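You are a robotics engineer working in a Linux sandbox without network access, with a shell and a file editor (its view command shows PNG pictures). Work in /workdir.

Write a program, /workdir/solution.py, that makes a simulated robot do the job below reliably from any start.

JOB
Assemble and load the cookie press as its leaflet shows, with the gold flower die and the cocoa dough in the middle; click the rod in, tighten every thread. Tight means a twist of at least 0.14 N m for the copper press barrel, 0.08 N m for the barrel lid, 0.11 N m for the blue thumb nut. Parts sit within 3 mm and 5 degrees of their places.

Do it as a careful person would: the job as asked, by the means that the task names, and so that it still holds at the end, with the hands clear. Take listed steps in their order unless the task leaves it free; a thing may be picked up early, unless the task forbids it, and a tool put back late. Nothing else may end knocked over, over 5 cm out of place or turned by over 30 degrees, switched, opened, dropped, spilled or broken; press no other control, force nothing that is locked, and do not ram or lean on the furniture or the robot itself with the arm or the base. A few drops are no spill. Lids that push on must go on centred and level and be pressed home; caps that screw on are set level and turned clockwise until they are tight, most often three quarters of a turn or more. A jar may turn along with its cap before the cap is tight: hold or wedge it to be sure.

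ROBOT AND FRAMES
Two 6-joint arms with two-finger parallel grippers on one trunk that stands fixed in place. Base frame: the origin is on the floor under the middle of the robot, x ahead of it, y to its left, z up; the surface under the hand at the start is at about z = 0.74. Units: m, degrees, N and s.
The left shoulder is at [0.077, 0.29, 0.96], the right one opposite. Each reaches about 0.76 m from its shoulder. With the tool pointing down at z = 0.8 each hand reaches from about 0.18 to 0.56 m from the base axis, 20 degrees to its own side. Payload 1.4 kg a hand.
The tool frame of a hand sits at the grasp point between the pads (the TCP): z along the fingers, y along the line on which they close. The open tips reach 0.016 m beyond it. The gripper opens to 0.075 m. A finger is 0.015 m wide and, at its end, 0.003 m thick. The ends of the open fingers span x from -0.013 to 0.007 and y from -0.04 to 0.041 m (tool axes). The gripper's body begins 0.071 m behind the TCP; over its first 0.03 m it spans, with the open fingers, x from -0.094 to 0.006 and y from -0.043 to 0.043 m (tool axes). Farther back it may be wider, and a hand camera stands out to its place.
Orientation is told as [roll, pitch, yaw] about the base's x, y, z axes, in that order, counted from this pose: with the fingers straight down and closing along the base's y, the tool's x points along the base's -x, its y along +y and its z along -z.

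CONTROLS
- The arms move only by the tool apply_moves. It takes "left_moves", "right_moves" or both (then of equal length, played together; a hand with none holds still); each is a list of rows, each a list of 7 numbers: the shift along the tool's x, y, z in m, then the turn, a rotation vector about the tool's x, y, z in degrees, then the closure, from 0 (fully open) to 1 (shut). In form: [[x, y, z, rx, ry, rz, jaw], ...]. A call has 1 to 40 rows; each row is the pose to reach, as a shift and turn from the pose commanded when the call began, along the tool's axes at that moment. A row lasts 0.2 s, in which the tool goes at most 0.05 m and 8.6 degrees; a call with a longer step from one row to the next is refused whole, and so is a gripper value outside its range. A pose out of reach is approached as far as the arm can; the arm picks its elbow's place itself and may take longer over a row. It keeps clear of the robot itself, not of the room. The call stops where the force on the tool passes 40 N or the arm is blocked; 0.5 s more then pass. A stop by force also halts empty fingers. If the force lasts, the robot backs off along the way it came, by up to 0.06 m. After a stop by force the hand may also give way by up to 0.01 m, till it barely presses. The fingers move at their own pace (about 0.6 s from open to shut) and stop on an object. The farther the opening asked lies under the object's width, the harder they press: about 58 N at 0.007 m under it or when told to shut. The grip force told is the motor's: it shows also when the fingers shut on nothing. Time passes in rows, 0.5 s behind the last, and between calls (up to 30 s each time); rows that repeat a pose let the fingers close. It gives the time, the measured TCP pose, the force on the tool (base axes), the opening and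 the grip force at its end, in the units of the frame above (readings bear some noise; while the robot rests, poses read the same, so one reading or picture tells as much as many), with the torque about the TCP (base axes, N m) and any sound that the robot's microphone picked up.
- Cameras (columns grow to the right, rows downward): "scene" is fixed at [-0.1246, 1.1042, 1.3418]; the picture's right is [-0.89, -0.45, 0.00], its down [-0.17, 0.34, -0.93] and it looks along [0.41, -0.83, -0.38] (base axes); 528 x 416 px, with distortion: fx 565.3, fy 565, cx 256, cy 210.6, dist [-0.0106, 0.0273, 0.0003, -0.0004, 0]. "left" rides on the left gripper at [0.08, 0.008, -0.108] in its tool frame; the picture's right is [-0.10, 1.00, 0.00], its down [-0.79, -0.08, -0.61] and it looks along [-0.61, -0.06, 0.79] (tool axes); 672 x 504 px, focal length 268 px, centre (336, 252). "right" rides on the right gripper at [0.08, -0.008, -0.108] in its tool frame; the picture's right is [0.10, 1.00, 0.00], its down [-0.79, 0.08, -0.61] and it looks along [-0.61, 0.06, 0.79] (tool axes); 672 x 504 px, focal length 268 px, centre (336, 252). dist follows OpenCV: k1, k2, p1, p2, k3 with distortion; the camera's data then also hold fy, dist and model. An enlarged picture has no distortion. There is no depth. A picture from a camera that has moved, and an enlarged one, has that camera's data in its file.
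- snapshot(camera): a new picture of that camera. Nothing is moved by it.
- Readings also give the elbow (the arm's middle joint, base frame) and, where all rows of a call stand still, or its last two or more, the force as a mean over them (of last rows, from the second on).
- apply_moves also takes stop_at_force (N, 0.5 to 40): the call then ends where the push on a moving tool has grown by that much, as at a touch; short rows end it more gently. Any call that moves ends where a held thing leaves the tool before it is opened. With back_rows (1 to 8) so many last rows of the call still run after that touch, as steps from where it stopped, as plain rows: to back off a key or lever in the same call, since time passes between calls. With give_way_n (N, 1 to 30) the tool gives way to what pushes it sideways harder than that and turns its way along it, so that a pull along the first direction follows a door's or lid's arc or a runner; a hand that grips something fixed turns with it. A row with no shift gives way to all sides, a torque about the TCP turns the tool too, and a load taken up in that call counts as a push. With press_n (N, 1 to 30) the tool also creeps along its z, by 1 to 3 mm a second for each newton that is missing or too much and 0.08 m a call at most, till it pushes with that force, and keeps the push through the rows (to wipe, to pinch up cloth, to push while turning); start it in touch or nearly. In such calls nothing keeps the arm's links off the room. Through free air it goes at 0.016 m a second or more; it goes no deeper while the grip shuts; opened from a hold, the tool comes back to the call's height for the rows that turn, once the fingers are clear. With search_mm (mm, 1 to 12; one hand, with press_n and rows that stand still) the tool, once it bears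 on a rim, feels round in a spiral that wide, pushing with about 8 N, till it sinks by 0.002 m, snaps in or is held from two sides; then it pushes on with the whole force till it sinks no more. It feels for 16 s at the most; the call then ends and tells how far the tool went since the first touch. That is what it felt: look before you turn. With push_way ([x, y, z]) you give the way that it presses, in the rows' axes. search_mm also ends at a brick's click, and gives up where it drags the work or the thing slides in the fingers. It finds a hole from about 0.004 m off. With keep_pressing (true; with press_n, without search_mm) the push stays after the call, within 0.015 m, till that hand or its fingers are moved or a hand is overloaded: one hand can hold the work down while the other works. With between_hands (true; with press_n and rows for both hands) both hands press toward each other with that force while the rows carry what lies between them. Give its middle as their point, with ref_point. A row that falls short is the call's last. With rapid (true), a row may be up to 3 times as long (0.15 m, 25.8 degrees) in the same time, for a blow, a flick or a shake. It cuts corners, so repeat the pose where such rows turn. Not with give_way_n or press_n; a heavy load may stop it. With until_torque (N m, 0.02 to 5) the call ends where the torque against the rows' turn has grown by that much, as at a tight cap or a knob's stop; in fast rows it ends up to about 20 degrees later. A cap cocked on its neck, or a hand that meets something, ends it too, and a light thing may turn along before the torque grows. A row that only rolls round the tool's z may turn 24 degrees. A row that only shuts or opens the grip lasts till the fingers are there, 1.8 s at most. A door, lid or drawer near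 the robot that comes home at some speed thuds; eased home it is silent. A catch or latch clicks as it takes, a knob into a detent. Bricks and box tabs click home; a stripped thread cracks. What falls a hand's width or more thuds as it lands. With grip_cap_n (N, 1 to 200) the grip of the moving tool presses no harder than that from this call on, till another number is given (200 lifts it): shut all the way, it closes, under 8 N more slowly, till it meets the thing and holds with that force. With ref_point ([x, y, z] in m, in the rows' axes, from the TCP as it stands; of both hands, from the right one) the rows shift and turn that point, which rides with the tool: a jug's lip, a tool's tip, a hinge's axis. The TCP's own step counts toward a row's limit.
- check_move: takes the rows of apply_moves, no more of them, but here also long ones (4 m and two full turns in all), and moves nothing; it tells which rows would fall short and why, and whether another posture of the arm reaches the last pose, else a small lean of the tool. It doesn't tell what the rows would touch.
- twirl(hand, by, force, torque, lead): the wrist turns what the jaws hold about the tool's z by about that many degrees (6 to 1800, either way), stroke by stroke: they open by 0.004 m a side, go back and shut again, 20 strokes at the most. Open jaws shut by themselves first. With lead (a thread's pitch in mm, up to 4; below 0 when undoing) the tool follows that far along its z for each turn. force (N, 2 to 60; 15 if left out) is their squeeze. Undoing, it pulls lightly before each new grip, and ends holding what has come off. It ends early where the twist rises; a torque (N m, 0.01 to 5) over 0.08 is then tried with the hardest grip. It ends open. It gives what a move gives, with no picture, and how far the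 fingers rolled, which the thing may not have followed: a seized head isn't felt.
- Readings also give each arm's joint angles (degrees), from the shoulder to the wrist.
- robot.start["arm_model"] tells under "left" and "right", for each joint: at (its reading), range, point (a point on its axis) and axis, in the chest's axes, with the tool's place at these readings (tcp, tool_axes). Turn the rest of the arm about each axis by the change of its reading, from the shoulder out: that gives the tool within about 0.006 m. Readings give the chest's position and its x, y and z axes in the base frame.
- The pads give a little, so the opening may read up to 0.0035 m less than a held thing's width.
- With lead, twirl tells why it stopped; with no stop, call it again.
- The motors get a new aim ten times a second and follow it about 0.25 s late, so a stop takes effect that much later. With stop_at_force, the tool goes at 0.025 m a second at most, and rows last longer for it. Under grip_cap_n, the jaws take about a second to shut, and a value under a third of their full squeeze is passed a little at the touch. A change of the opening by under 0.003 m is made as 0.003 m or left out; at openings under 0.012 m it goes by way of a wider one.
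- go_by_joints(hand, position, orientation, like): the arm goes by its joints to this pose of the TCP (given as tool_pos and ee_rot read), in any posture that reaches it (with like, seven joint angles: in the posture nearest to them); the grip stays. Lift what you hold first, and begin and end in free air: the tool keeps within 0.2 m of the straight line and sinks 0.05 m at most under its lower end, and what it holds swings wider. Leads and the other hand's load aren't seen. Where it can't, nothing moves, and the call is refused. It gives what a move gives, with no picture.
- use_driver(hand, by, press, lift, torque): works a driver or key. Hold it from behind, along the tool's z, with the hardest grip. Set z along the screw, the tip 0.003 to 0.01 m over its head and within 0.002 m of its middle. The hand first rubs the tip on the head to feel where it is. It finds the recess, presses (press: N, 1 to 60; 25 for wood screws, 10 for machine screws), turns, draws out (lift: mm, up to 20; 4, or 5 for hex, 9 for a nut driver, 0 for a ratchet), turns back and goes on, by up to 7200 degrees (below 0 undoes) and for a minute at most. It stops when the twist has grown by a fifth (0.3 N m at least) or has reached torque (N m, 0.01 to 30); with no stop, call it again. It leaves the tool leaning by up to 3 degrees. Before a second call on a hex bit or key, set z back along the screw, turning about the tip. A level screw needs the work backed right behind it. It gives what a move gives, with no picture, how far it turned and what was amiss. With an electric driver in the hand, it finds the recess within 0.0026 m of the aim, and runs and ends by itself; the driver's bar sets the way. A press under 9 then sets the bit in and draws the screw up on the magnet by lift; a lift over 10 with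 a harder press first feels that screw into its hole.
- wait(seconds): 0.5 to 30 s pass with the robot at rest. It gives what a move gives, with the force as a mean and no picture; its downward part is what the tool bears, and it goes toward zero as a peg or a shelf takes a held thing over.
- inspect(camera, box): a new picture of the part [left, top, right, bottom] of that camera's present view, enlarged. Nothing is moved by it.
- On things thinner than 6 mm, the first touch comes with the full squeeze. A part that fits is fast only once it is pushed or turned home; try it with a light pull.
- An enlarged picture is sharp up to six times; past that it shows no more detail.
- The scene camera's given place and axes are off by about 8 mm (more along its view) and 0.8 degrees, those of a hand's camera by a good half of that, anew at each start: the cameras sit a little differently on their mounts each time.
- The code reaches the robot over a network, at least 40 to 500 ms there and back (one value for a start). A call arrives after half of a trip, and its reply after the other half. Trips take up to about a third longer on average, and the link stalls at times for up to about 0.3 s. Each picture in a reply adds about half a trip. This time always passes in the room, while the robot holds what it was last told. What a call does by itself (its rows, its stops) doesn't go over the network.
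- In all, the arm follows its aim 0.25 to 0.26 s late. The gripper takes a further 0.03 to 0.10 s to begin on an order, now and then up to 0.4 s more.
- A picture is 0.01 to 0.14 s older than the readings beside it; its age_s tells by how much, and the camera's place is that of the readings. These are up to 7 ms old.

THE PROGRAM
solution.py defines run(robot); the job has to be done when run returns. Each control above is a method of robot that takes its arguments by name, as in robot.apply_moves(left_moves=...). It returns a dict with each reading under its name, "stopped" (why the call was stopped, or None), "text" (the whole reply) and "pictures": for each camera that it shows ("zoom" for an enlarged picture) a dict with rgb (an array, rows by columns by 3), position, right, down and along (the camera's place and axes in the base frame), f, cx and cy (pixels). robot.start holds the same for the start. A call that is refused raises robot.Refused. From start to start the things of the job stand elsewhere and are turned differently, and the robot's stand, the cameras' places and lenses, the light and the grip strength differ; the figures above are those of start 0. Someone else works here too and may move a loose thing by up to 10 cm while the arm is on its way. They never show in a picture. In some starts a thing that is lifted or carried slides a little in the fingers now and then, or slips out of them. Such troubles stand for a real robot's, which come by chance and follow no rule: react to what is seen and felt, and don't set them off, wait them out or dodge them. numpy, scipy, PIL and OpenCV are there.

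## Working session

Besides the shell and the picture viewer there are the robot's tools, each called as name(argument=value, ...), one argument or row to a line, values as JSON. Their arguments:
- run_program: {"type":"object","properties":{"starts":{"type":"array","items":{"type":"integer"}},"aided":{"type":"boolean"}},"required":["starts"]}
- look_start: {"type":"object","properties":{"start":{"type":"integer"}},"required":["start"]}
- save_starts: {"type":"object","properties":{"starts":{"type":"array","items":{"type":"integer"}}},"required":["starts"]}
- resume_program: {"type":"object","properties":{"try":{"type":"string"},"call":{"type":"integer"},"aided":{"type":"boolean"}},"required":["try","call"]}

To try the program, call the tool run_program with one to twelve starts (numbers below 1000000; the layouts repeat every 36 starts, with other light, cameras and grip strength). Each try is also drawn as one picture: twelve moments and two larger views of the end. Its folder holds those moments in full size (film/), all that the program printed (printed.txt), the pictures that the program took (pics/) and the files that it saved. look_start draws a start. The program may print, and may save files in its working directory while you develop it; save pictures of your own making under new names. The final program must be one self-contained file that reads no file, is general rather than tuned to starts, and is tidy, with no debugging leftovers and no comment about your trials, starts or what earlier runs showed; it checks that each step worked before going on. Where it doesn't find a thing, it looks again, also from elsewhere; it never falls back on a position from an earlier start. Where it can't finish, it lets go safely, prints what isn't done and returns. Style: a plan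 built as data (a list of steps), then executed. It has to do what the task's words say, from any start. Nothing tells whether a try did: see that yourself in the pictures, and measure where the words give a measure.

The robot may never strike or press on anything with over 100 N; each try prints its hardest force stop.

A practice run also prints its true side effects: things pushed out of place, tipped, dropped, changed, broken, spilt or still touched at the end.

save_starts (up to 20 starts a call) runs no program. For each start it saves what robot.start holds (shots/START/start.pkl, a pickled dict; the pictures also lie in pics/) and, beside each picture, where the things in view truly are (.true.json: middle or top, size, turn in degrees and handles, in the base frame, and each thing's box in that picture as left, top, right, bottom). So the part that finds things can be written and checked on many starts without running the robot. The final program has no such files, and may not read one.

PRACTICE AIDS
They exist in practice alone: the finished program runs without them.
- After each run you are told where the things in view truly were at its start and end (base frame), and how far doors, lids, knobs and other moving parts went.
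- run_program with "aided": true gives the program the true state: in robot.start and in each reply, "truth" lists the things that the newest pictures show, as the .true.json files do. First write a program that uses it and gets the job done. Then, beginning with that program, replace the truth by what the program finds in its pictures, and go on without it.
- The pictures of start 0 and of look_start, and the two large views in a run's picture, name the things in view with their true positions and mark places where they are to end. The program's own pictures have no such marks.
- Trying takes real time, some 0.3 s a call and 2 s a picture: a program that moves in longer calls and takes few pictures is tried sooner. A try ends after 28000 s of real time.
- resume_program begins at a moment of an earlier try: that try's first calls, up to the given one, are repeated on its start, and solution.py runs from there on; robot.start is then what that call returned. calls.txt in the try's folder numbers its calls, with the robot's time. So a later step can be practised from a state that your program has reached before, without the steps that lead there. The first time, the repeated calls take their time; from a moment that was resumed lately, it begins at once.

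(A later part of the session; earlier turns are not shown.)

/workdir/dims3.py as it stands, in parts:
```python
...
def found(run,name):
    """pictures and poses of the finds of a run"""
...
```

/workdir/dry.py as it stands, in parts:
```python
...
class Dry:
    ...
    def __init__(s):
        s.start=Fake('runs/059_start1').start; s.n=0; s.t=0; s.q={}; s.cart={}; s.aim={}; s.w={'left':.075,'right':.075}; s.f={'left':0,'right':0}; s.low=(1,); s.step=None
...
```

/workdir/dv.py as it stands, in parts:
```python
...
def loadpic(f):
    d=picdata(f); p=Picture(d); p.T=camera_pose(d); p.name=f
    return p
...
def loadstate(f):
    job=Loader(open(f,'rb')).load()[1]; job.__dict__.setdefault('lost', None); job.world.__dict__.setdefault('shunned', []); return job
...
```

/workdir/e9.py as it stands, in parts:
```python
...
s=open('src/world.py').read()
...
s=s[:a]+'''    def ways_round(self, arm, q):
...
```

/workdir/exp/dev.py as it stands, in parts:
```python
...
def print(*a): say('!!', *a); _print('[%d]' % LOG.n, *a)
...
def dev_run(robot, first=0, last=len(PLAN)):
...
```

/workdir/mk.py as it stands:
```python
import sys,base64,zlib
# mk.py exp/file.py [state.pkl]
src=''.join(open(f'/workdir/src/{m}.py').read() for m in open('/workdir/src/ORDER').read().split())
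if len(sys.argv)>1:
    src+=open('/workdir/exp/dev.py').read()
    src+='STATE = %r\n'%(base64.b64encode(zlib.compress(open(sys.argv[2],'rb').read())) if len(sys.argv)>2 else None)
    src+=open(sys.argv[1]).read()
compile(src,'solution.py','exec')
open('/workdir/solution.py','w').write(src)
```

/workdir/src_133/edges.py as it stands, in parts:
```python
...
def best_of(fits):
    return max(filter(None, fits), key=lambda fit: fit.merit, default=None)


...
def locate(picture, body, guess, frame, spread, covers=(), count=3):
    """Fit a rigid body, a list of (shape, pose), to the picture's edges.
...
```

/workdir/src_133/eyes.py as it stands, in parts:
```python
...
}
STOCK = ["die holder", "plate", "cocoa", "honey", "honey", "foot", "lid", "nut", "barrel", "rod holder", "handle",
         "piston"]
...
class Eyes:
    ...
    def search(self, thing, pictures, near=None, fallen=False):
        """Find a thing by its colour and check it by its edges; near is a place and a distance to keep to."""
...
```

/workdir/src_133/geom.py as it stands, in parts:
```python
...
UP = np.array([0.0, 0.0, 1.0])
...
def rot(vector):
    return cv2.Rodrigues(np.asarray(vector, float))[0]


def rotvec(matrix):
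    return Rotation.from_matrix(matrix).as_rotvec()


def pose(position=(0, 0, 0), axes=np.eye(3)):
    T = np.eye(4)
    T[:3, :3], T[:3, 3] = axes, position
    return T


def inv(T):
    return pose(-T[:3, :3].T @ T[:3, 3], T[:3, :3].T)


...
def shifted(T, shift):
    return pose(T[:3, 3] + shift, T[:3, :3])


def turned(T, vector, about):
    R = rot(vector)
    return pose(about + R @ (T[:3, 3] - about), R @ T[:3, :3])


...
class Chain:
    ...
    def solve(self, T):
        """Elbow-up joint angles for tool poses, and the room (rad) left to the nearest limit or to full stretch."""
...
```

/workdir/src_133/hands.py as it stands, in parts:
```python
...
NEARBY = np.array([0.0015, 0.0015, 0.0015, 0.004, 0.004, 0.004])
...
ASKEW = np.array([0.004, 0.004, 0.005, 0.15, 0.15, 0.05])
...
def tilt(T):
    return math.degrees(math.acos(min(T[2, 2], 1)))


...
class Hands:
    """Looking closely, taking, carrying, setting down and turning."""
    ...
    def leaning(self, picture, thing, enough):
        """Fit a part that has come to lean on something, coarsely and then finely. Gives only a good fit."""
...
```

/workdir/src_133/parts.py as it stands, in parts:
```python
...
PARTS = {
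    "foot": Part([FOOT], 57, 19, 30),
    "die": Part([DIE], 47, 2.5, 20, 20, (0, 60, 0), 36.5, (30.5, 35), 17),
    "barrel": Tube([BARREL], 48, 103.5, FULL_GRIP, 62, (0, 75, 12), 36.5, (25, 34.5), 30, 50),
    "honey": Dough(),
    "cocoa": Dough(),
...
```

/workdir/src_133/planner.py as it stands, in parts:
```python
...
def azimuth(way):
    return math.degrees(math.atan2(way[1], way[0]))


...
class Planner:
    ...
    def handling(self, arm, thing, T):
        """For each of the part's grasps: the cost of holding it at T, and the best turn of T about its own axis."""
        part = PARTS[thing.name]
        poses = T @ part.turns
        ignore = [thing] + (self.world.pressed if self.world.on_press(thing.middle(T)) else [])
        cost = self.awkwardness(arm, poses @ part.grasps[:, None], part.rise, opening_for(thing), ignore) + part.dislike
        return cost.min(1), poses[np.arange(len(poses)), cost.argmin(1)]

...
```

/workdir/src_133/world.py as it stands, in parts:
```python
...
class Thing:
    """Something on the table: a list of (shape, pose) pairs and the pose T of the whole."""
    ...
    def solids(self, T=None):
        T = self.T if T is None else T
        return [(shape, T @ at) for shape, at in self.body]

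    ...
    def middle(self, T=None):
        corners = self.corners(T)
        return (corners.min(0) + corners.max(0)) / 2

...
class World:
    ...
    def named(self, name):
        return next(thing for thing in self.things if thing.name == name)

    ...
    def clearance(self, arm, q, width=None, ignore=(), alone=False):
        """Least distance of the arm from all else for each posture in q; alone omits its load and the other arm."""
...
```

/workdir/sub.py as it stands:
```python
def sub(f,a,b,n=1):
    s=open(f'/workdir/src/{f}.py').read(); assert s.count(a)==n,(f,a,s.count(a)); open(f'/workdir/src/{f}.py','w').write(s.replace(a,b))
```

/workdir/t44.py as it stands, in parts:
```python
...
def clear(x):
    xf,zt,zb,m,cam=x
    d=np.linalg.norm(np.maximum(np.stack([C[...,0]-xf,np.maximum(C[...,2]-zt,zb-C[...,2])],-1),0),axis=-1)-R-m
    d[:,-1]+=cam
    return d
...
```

View /workdir/v/a.png

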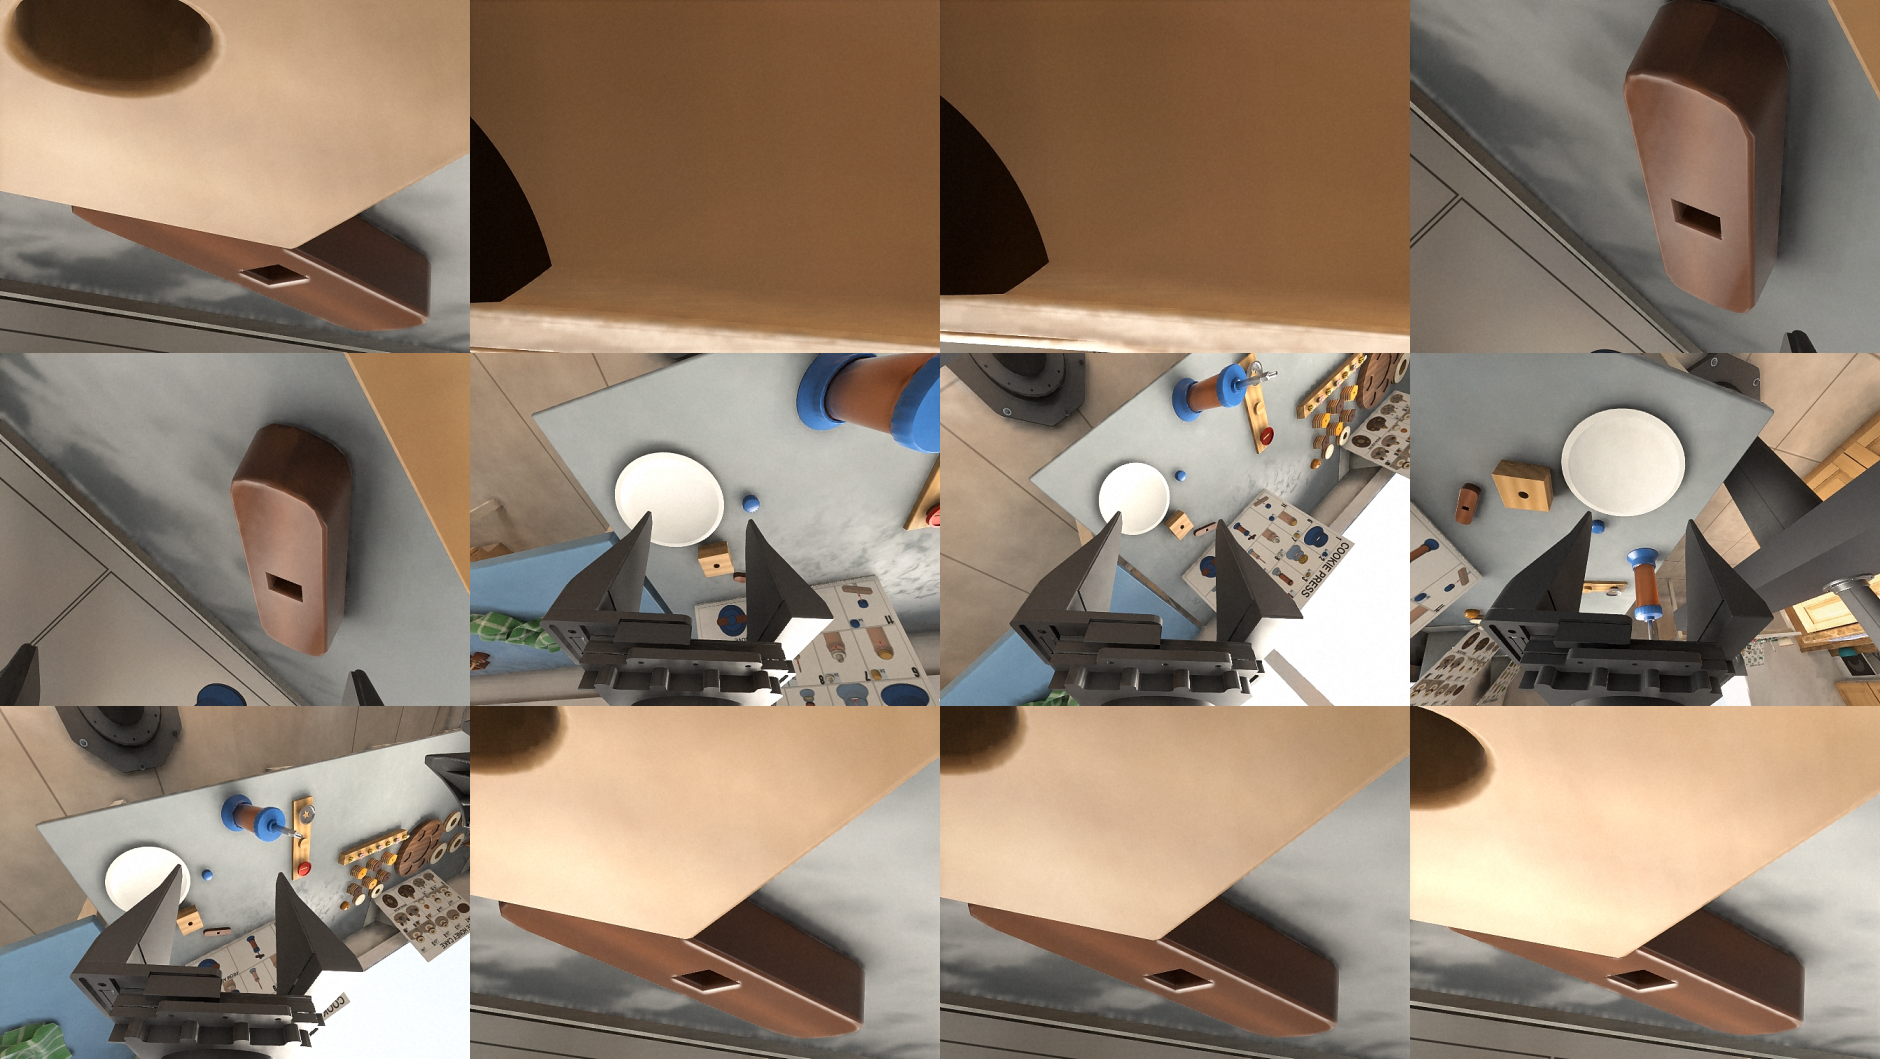

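```bash
cd /workdir && cat > t155.py <<'E'
from dv import *
R='runs/133_start219/pics/'
holder=Thing('rod holder',pose([.588,-.04,.74],rot(UP*math.radians(-88))))
true=pose([.675,.021,.74],rot(UP*math.radians(65)))
class W:
    covers=[]
    def find(s,p,thing,spread,guess=None,count=3):
        guess=thing.T if guess is None else guess
        f=locate(p,thing.body,inv(p.T)@guess,inv(p.T)@pose(thing.middle(guess)),spread,[(a,inv(p.T)@T) for a,T in s.covers],count)
        if f: f.T=p.T@f.T
        return f
w=W(); h=Hands(w)
def wide(p,guess,n=40):
    rng=np.random.default_rng(1); fs=[]
    for _ in range(n):
        g=turned(shifted(guess,rng.normal(0,.01,3)),rng.normal(0,.04,3),guess[:3,3])
        fs.append(w.find(p,Thing('handle'),[.006,.006,.006,.04,.04,.05],guess=g,count=3))
    return max(filter(None,fs),key=lambda f:f.support*min(f.seen,.2))
p=loadpic(R+'668_zoom.png'); b=wide(p,true); print('668',b.support,b.seen,(b.T[:3,3]-true[:3,3])*1000,np.degrees(rotvec(b.T[:3,:3]@true[:3,:3].T)))
fix=b.T@inv(true)   # told frame from true frame, about here
w.covers=Thing('rod holder',fix@holder.T).solids()
for nm in ('662_zoom','681_zoom'):
    p=loadpic(R+nm+'.png'); b=wide(p,fix@true); print(nm,b.support,b.seen,(b.T[:3,3]-true[:3,3])*1000,np.degrees(rotvec(b.T[:3,:3]@true[:3,:3].T)))
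    if nm=='662_zoom': B=b.T
p=loadpic(R+'665_zoom.png'); rng=np.random.default_rng(0)
for k in range(10):
    w.covers=Thing('rod holder',shifted(B@inv(true)@holder.T,rng.normal(0,.002,3))).solids()
    th=Thing('handle',shifted(B,rng.normal(0,.002,3)))
    lv=w.find(p,th,NEARBY*[2.5,2.5,1,1,1,12]); f=h.leaning(p,th,0)
    print('blind: level',lv and (round(lv.support,2),round(lv.seen*1000)),'leaning',f and (round(f.support,2),round(f.seen*1000),round(tilt(f.T))))
E
python3 t155.py; python3 - <<'E'
import re,glob,collections,numpy as np
d=collections.defaultdict(list)
for f in glob.glob('/workdir/runs/12[0-9]_*/trace.txt')+glob.glob('/workdir/runs/11[0-9]_*/trace.txt'):
    for m in re.finditer(r'find (\w+) sup ([\d.]+) seen (\d+)',open(f).read()):
        if float(m[2])>.65: d[m[1]].append(int(m[3]))
for k,v in d.items(): print(k,len(v),np.percentile(v,[1,10,50,90]))
E
```

```text
668 0.7474541689544588 0.31888303683686353 [ 5.68 10.29 10.19] [ 2.56  2.01 -0.09]
662_zoom 0.49445842010847946 0.20320486134079555 [ 8.33 -8.57 19.01] [-0.05  8.94  0.62]
681_zoom 0.8723613669752159 0.1369559089965316 [11.77  4.05  8.04] [ 0.39  0.18 -2.47]
blind: level (np.float64(0.01), 179) leaning (np.float64(0.01), 75, 30)
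blind: level (np.float64(0.01), 183) leaning (np.float64(0.95), 17, 47)
blind: level None leaning (np.float64(0.97), 9, 34)
blind: level (np.float64(0.01), 178) leaning (np.float64(0.79), 19, 46)
blind: level (np.float64(0.01), 180) leaning (np.float64(0.9), 17, 43)
blind: level (np.float64(0.0), 160) leaning (np.float64(0.87), 17, 46)
blind: level (np.float64(0.01), 154) leaning None
blind: level (np.float64(0.01), 128) leaning None
blind: level (np.float64(0.01), 182) leaning None
blind: level (np.float64(0.01), 177) leaning (np.float64(0.74), 20, 46)
nut 1494 [74.93 83.   95.   96.  ]
foot 2300 [ 91.  283.9 659.  908. ]
die 692 [104.73 378.   391.   406.  ]
press 1981 [ 40.  92. 305. 452.]
barrel 1172 [263.42 287.   388.   461.  ]
honey 1201 [ 83. 107. 145. 155.]
cocoa 553 [ 85.04 109.   144.   155.  ]
piston 637 [206.36 250.6  330.   447.  ]
rod 813 [ 19. 138. 168. 187.]
lid 790 [381.78 399.9  419.   442.  ]
handle 679 [121.78 172.   207.   293.2 ]
```

```bash
cd /workdir && python3 - <<'E'
from sub import sub
sub('hands','''            fit = best_of([fit] + [self.world.find(picture, thing, ASKEW, guess=T, count=2) for T in guesses])
''','''            fits = [self.world.find(picture, thing, ASKEW, guess=T, count=2) for T in guesses]
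            fit = best_of([fit] + [found for found in fits if found and found.seen > 0.07])
''')
sub('hands','''coarsely and then finely. Gives only a good fit."""''','''coarsely and then finely.

        Gives only a fit with enough support, and of a part that shows well."""''')
E
python3 t155.py | tail -10; python3 t154.py | head -4
cat > exp/to15.py <<'E'
def run(robot):
    dev_run(robot, last=15)
E
python3 mk.py exp/to15.py
```

```text
blind: level (np.float64(0.01), 179) leaning (np.float64(0.01), 75, 30)
blind: level (np.float64(0.01), 183) leaning None
blind: level None leaning None
blind: level (np.float64(0.01), 178) leaning None
blind: level (np.float64(0.01), 180) leaning None
blind: level (np.float64(0.0), 160) leaning None
blind: level (np.float64(0.01), 154) leaning None
blind: level (np.float64(0.01), 128) leaning None
blind: level (np.float64(0.01), 182) leaning None
blind: level (np.float64(0.01), 177) leaning (np.float64(0.01), 78, 9)
092_zoom [(0.77, 8.7), (0.78, 8.7), (0.78, 8.7), (0.78, 8.7), (0.77, 8.7)]
093_zoom [(0.75, 8.8), (0.75, 8.8), (0.75, 8.8), (0.75, 8.8), (0.75, 8.8)]
106_zoom [(0.76, 8.7), (0.76, 8.7), (0.75, 8.7), (0.76, 8.8), (0.76, 8.7)]
107_zoom [(0.74, 8.8), (0.75, 8.9), (0.75, 8.8), (0.75, 8.8), (0.75, 8.8)]
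```

run_program(
  starts=[219],
)

```text
start 219: the program ran to its end; ended at 1496 s after 864 calls; force stops 0; side effects: none; picture: runs/134_start219/film.png
truly, at the start (base frame, m): cookie press foot middle [0.469, 0.137, 0.756], turned 152.0 degrees; flower die middle [0.485, 0.322, 0.763], turned -90.0 degrees; honey dough round middle [0.497, -0.088, 0.759], turned -91.0 degrees; cocoa dough round middle [0.436, -0.051, 0.759], turned -91.0 degrees; honey dough round middle [0.435, -0.122, 0.759], turned -91.0 degrees; press piston middle [0.423, 0.422, 0.753], turned -57.0 degrees; press handle middle [0.675, 0.021, 0.746], turned 65.0 degrees; copper press barrel middle [0.598, 0.19, 0.765], turned -47.0 degrees; piston rod middle [0.588, -0.04, 0.795], turned -88.0 degrees; barrel lid middle [0.37, 0.24, 0.751], turned 87.0 degrees; blue thumb nut middle [0.482, 0.036, 0.748], turned 32.0 degrees; dough plate middle [0.456, -0.087, 0.746], turned -91.0 degrees; star die middle [0.405, 0.322, 0.763], turned -90.0 degrees; die holder middle [0.485, 0.322, 0.75], turned -90.0 degrees; rod holder middle [0.588, -0.04, 0.756], turned -88.0 degrees; sugar bee middle [0.595, 0.51, 0.764], turned 0.0 degrees
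truly, at the end (base frame, m): cookie press foot middle [0.361, 0.146, 0.756], turned 136.0 degrees; flower die middle [0.361, 0.146, 0.76], turned -121.0 degrees; honey dough round middle [0.359, 0.146, 0.833], turned -74.0 degrees; cocoa dough round middle [0.362, 0.146, 0.804], turned -76.0 degrees; honey dough round middle [0.361, 0.145, 0.775], turned -78.0 degrees; press piston middle [0.361, 0.146, 0.861], turned -102.0 degrees; press handle middle [0.36, 0.146, 0.938], turned -59.0 degrees; copper press barrel middle [0.361, 0.146, 0.82], turned 65.0 degrees; piston rod middle [0.361, 0.146, 0.906], turned -59.0 degrees; barrel lid middle [0.361, 0.146, 0.876], turned 24.0 degrees; blue thumb nut middle [0.482, 0.036, 0.748], turned 32.0 degrees; star die middle [0.405, 0.322, 0.763], turned -90.0 degrees; die holder middle [0.485, 0.322, 0.75], turned -90.0 degrees; ribbon die middle [0.565, 0.322, 0.763], turned -90.0 degrees; dough plate middle [0.456, -0.087, 0.746], turned -91.0 degrees; rod holder middle [0.585, -0.042, 0.756], turned -88.0 degrees
[858] insert handle: the handle is not in its place
[864] done t 1494 real 1470
```

```bash
cd /workdir && awk '/== step 14/,0' runs/134_start219/trace.txt | grep -v "^\[[0-9]*\] *send\|  send" | awk '!/find/ || c[$1]++<2' | cut -c1-170 | head -90
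```

```text
[727] == step 14 insert handle
[730]   find handle sup 0.75 seen 268 shift [7.36 4.08 2.21] turn [ 0.57  0.27 -0.16]
[738]   find handle sup 0.15 seen 83 shift [ 3.93 -7.76  5.42] turn [-0.47  0.83 -0.09]
[738]   find handle sup 0.49 seen 28 shift [ 2.03 -6.94 -0.19] turn [-3.71 -5.2  -0.09]
[743]   find handle sup 0.64 seen 183 shift [ 3.41 -0.32  2.58] turn [-0.47 -0.32 -0.63]
[743]   take handle right cost 16.1 lean 45 w 19.0 f 30.1 grip err [-5.32  1.48 -4.66] [0.41 0.35 0.56]
[745]   find handle sup 0.83 seen 195 shift [ 3.81  3.32 -0.51] turn [ 0.11 -0.22 -0.18]
[752]   lower from 7.9 to -7.1 reached 3.2 off [2.29 1.45] tilt 1.1 F [-0.3 -0.6 -0.3]
[755]   find handle sup 0.86 seen 254 shift [4.51 4.   1.64] turn [ 0.39 -0.33 -0.32]
[758]   find handle sup 0.87 seen 310 shift [-4.36 -4.65 -4.24] turn [-0.05 -0.01  0.35]
[762]   find handle sup 0.87 seen 241 shift [ 0.45 -0.93 -0.05] turn [ 0.17 -0.19 -0.25]
[767]   find handle sup 0.86 seen 286 shift [ 1.47  0.14 -1.14] turn [ 0.83 -0.6   0.14]
[767]   take handle left cost 3.5 lean 11 w 19.2 f 30.1 grip err [-0.95  0.84  2.74] [-0.13  1.63  0.1 ]
[769]   find handle sup 0.81 seen 259 shift [-0.07  0.77  0.68] turn [0.1  0.26 0.34]
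[770]   find foot sup 0.82 seen 951 shift [-1.    0.36  1.51] turn [-0.16  0.18 -0.  ]
[771]   find rod sup 0.92 seen 164 shift [ 0.15 -0.36 -0.83] turn [0.13 0.4  0.11]
[772]   read_square yaw 30.8
[775]   find handle sup 0.83 seen 292 shift [ 0.06 -0.05 -0.1 ] turn [-0.01 -0.06  0.07]
[775]   find press sup 0.83 seen 469 shift [-0.17  0.11  1.54] turn [-0.    0.02 -0.  ]
[775]   sight handle shift [-0.09  0.12  1.55] at [  1.43   0.16 217.33]
[782]   lower from 219.5 to 197.0 reached 211.0 off [3.16 0.27] tilt 0.7 F [ 0.6 -1.   1.5]
[785]   find handle sup 0.82 seen 257 shift [-0.07  0.07  0.1 ] turn [-0.    0.07 -0.04]
[786]   find foot sup 0.82 seen 952 shift [-0.58 -0.42  0.49] turn [ 0.03 -0.08  0.  ]
[787]   find rod sup 0.93 seen 168 shift [ 0.14  0.11 -0.13] turn [ 0.19  0.16 -0.09]
[788]   read_square yaw 30.7
[790]   find handle sup 0.82 seen 263 shift [ 0.03 -0.05 -0.05] turn [-0.04  0.07  0.  ]
[790]   find press sup 0.83 seen 468 shift [0.35 2.05 1.21] turn [-0.02  0.06 -0.  ]
[790]   sight handle shift [0.6  2.12 1.22] at [  0.13  -1.39 221.51]
[792]   find handle sup 0.82 seen 292 shift [ 0.02 -0.02 -0.05] turn [ 0.03 -0.15  0.04]
[792]   find press sup 0.83 seen 469 shift [-0.08 -0.07  0.08] turn [-0.03  0.07 -0.  ]
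[792]   sight handle shift [0.18 0.04 0.1 ] at [  1.15  -0.59 216.87]
[799]   lower from 219.5 to 197.0 reached 211.0 off [-0.33 -0.03] tilt 0.3 F [ 3.2 -2.2  2.6]
[802]   find handle sup 0.82 seen 264 shift [-0.06  0.06  0.14] turn [ 0.03  0.16 -0.07]
[803]   find foot sup 0.81 seen 941 shift [-1.07 -1.43  0.42] turn [ 0.02  0.02 -0.  ]
[804]   find rod sup 0.93 seen 168 shift [-0.03  0.05  0.  ] turn [0.03 0.01 0.01]
[805]   read_square yaw 30.8
[808]   find handle sup 0.82 seen 271 shift [ 0.06 -0.08 -0.11] turn [-0.06 -0.01  0.04]
[808]   find press sup 0.83 seen 464 shift [0.54 1.53 1.48] turn [-0.02  0.05 -0.  ]
[808]   sight handle shift [0.71 1.62 1.49] at [ -1.48  -1.46 217.96]
[812]   find handle sup 0.82 seen 292 shift [-0.02  0.07  0.03] turn [ 0.05 -0.09  0.02]
[812]   find press sup 0.86 seen 483 shift [-0.1  -0.04  0.29] turn [-0.02  0.04 -0.  ]
[812]   sight handle shift [0.04 0.04 0.3 ] at [ -0.28   1.63 214.88]
[816]   find handle sup 0.81 seen 266 shift [-0.01 -0.04 -0.04] turn [-0.08  0.06 -0.03]
[816]   find press sup 0.85 seen 481 shift [-0.45 -0.69 -0.04] turn [-0.02  0.05 -0.  ]
[816]   sight handle shift [-0.26 -0.6  -0.03] at [ -0.05   1.32 215.77]
[824]   lower from 219.9 to 197.4 reached 211.0 off [ 1.94 -0.32] tilt 0.8 F [ 1.6 -0.6  1.5]
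[827]   find handle sup 0.83 seen 265 shift [-0.03  0.06  0.11] turn [ 0.08  0.   -0.01]
[828]   find foot sup 0.82 seen 947 shift [-0.78 -0.56 -0.07] turn [-0.02 -0.01 -0.  ]
[829]   find rod sup 0.93 seen 167 shift [ 0.18 -0.01 -0.16] turn [0.06 0.   0.14]
[830]   read_square yaw 30.8
[833]   find handle sup 0.83 seen 292 shift [ 0.08 -0.11 -0.17] turn [-0.07 -0.11  0.09]
[833]   find press sup 0.84 seen 453 shift [0.09 0.62 1.16] turn [-0.    0.04 -0.  ]
[833]   sight handle shift [0.23 0.63 1.16] at [  1.96  -2.34 216.47]
[845]   lower from 219.3 to 196.8 reached 197.5 off [ 0.16 -0.7 ] tilt 0.3 F [ 1.  -0.3 -0.5]
[848]   find foot sup 0.86 seen 846 shift [-0.29  0.34  0.26] turn [-0.07  0.09 -0.  ]
[849]   find handle sup 0.89 seen 288 shift [ 1.18 -3.41 -5.01] turn [-0.03 -3.53  0.13]
[851]   find foot sup 0.84 seen 826 shift [1.41 1.47 1.4 ] turn [ 0.23 -0.23  0.  ]
[852]   find handle sup 0.87 seen 295 shift [1.87 1.23 0.06] turn [-1.39  1.25 -0.66]
[854]   find foot sup 0.83 seen 946 shift [-0.84  0.69  1.72] turn [ 0.23 -0.    0.  ]
[855]   find handle sup 0.84 seen 296 shift [ 1.14  2.34 -0.24] turn [-0.28  0.81 -0.6 ]
[857]   find foot sup 0.75 seen 684 shift [-2.01 -3.72  1.1 ] turn [-0.63  0.28 -0.  ]
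[858]   find handle sup 0.89 seen 293 shift [-3.4  -3.7   0.55] turn [ 2.29 -1.89  1.03]
[858]   in_place handle False [  2.73  -2.41 186.3 ] tilt 3.5
[858] !! insert handle: the handle is not in its place
[860]   find foot sup 0.84 seen 827 shift [1.79 3.44 1.58] turn [ 0.36 -0.29  0.  ]
[861]   find handle sup 0.86 seen 295 shift [ 3.28 -2.44 -5.2 ] turn [-0.61 -1.39 -0.1 ]
[863]   find foot sup 0.83 seen 945 shift [-0.68  0.96  1.69] turn [ 0.29 -0.    0.  ]
[864]   find handle sup 0.88 seen 295 shift [-0.04  2.91  1.04] turn [-0.5   0.25 -0.51]
[864]   in_place handle True [  2.72   2.   186.83] tilt 1.5
[864] == state 15 t 1494 real 1470 s
[864] !! done t 1494 real 1470
```

```bash
cd /workdir && cat > t156.py <<'E'
from dv import *
job=loadstate('runs/134_start219/state_14.pkl'); w=job.world; pl=job.planner
h=w.named('handle'); T0=h.T.copy(); print('handle',T0[:3,3]*1000,azimuth(T0[:3,0]))
for t in w.things: print(' ',t.name,t.middle()*1000) if t.name in('rod holder','clutter') else None
for d in ([0,0,0],[7.4,4.1,2.2],[10,5.5,2],[13,7,2],[16,9,2],[20,10,0]):
    h.T=shifted(T0,np.array(d)/1000); t0=time.time()
    out=[]
    for arm in w.arms:
        c,P=pl.handling(arm,h,h.T); k=c.argmin()
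        tool=P[k]@PARTS['handle'].grasps[k]
        q,room=arm.chain.solve(np.array([tool,shifted(tool,.03*UP)]))
        out.append('%s %.1f k%d room %.2f clear %.1f'%(arm.side,c[k],k,room.min(),1000*w.clearance(arm,q,.06,[h],True).min()))
    print(d,out,'%.1f s'%(time.time()-t0))
E
python3 t156.py; grep -h "in_place" runs/1[12]*/trace.txt | python3 -c "
import sys,re,collections,numpy as np
d=collections.defaultdict(list)
for l in sys.stdin:
    m=re.search(r'in_place (\w+) (\w+) \[(.*)\]',l)
    if m: d[m[1],m[2]].append(float(m[3].split()[2]))
for k,v in sorted(d.items()): print(k,len(v),np.round(np.percentile(v,[0,5,50,95,100]),1))"
```

```text
handle [671.9   21.89 740.  ] 65.71666032652554
  rod holder [584.29 -39.94 756.  ]
  clutter [612.38 582.   762.5 ]
  clutter [690.38 594.   762.5 ]
  clutter [684.38 660.   762.5 ]
  clutter [887.38  78.   872.5 ]
  clutter [807.38 621.   762.5 ]
  clutter [766.88 660.   762.5 ]
  clutter [855.38 573.   762.5 ]
[0, 0, 0] ['left inf k0 room -2.84 clear -4.2', 'right 22.4 k11 room 0.11 clear 8.0'] 0.0 s
[7.4, 4.1, 2.2] ['left inf k0 room -2.93 clear -1.8', 'right inf k0 room -3.68 clear -7.5'] 0.0 s
[10, 5.5, 2] ['left inf k0 room -2.96 clear -1.0', 'right inf k0 room -3.73 clear -7.3'] 0.0 s
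[13, 7, 2] ['left inf k0 room -3.00 clear -0.1', 'right inf k0 room -3.79 clear -7.2'] 0.0 s
[16, 9, 2] ['left inf k0 room -3.04 clear 0.9', 'right inf k0 room -3.85 clear -7.1'] 0.0 s
[20, 10, 0] ['left inf k0 room -3.09 clear 0.7', 'right inf k0 room -3.92 clear -5.7'] 0.0 s
('barrel', 'True') 68 [30.1 30.4 31.  31.7 32.2]
('cocoa', 'True') 67 [49.9 50.  50.5 51.  54.6]
('die', 'False') 13 [ 7.6  7.6  8.2 20.1 20.9]
('die', 'True') 68 [18.2 18.3 18.6 18.9 19.3]
('handle', 'False') 2 [191.  191.1 191.7 192.4 192.5]
('handle', 'True') 53 [187.5 188.  189.4 190.3 190.5]
('honey', 'False') 2 [20. 20. 20. 20. 20.]
('honey', 'True') 133 [20.3 20.7 21.6 80.4 84.7]
('lid', 'True') 54 [132.8 133.1 133.8 134.5 134.8]
('nut', 'True') 53 [210.6 210.7 211.3 212.  212.5]
('piston', 'True') 66 [107.5 107.7 108.3 108.9 109.1]
('rod', 'True') 66 [120.2 120.5 121.4 122.7 123.4]
```

```bash
cd /workdir && python3 - <<'E'
from sub import sub
sub('hands','''    def __init__(self, world):
        self.world = world

    def close_up''','''    def __init__(self, world):
        self.world, self.strayed = world, set()

    def close_up''')
sub('hands','''        """Take a part and lift it clear."""
''','''        """Take a part and lift it clear.

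        A part that shows a little off its place time and again, as at the arm's full stretch, is taken there."""
''')
sub('hands','''            if np.linalg.norm(thing.middle() - place) > 0.01:
''','''            if np.linalg.norm(thing.middle() - place) > (0.02 if thing in self.strayed else 0.01):
                self.strayed.add(thing)
''')
sub('job','''            if abs(at[2, 3] - height) < play and np.linalg.norm(at[:2, 3]) < 0.004 and tilt(at) < lean:''',
'''            if -1.3 * play < at[2, 3] - height < play and np.linalg.norm(at[:2, 3]) < 0.004 and tilt(at) < lean:''')
E
python3 mk.py && awk 'length>120' src/*.py; python3 unused.py; python3 dry.py 0 1 2>&1 | tail -3; diff final_133.py solution.py; cp solution.py final_135.py; rm -rf src_135; cp -r src src_135; grep -nE "open\(|pickle|truth|start[0-9]|TODO|import " solution.py
```

```text
unused: ['run', 'survey', 'insert', 'click', 'screw']
blue {'light'}
wooden {'light'}
outline {'eye'}
hides {'eye'}
no doc: ['outline', 'hides', 'errors']
long: [('locate', 37), ('follow', 31), ('calibrate', 37), ('take_stock', 31), ('choose_site', 36), ('line_up', 34)]
0 10s 866 1233 foo:L0/2 l@0.37,0.24 die:L0/3 bar:L38/14 <235> hon:L0/4 coc:L0/3 hon:L10/4 pis:L0/2 rod:L27/5 lid:L20/4 <245> han:L10/4 nut:L10/3 <150> 
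1 11s 940 1374 foo:L45/13 l@0.36,0.17 die:L0/3 bar:L35/22 bar:L39/15 <235> hon:R0/6 hon:L0/2 coc:L20/5 hon:R0/6 hon:L0/2 pis:L10/2 rod:R34/8 lid:L10/3 <245> han:L10/4 nut:L10/3 <135> 
1795c1795
<         self.world = world
---
>         self.world, self.strayed = world, set()
1827c1827,1829
<         """Fit a part that has come to lean on something, coarsely and then finely. Gives only a good fit."""
---
>         """Fit a part that has come to lean on something, coarsely and then finely.
> 
>         Gives only a fit with enough support, and of a part that shows well."""
1835c1837,1838
<             fit = best_of([fit] + [self.world.find(picture, thing, ASKEW, guess=T, count=2) for T in guesses])
---
>             fits = [self.world.find(picture, thing, ASKEW, guess=T, count=2) for T in guesses]
>             fit = best_of([fit] + [found for found in fits if found and found.seen > 0.07])
1945c1948,1950
<         """Take a part and lift it clear."""
---
>         """Take a part and lift it clear.
> 
>         A part that shows a little off its place time and again, as at the arm's full stretch, is taken there."""
1958c1963,1964
<             if np.linalg.norm(thing.middle() - place) > 0.01:
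---
>             if np.linalg.norm(thing.middle() - place) > (0.02 if thing in self.strayed else 0.01):
>                 self.strayed.add(thing)
2457c2463
<             if abs(at[2, 3] - height) < play and np.linalg.norm(at[:2, 3]) < 0.004 and tilt(at) < lean:
---
>             if -1.3 * play < at[2, 3] - height < play and np.linalg.norm(at[:2, 3]) < 0.004 and tilt(at) < lean:
8:import copy
9:import functools
10:import math
12:import cv2
13:import numpy as np
14:from scipy import ndimage, optimize, spatial
15:from scipy.spatial.transform import Rotation
```

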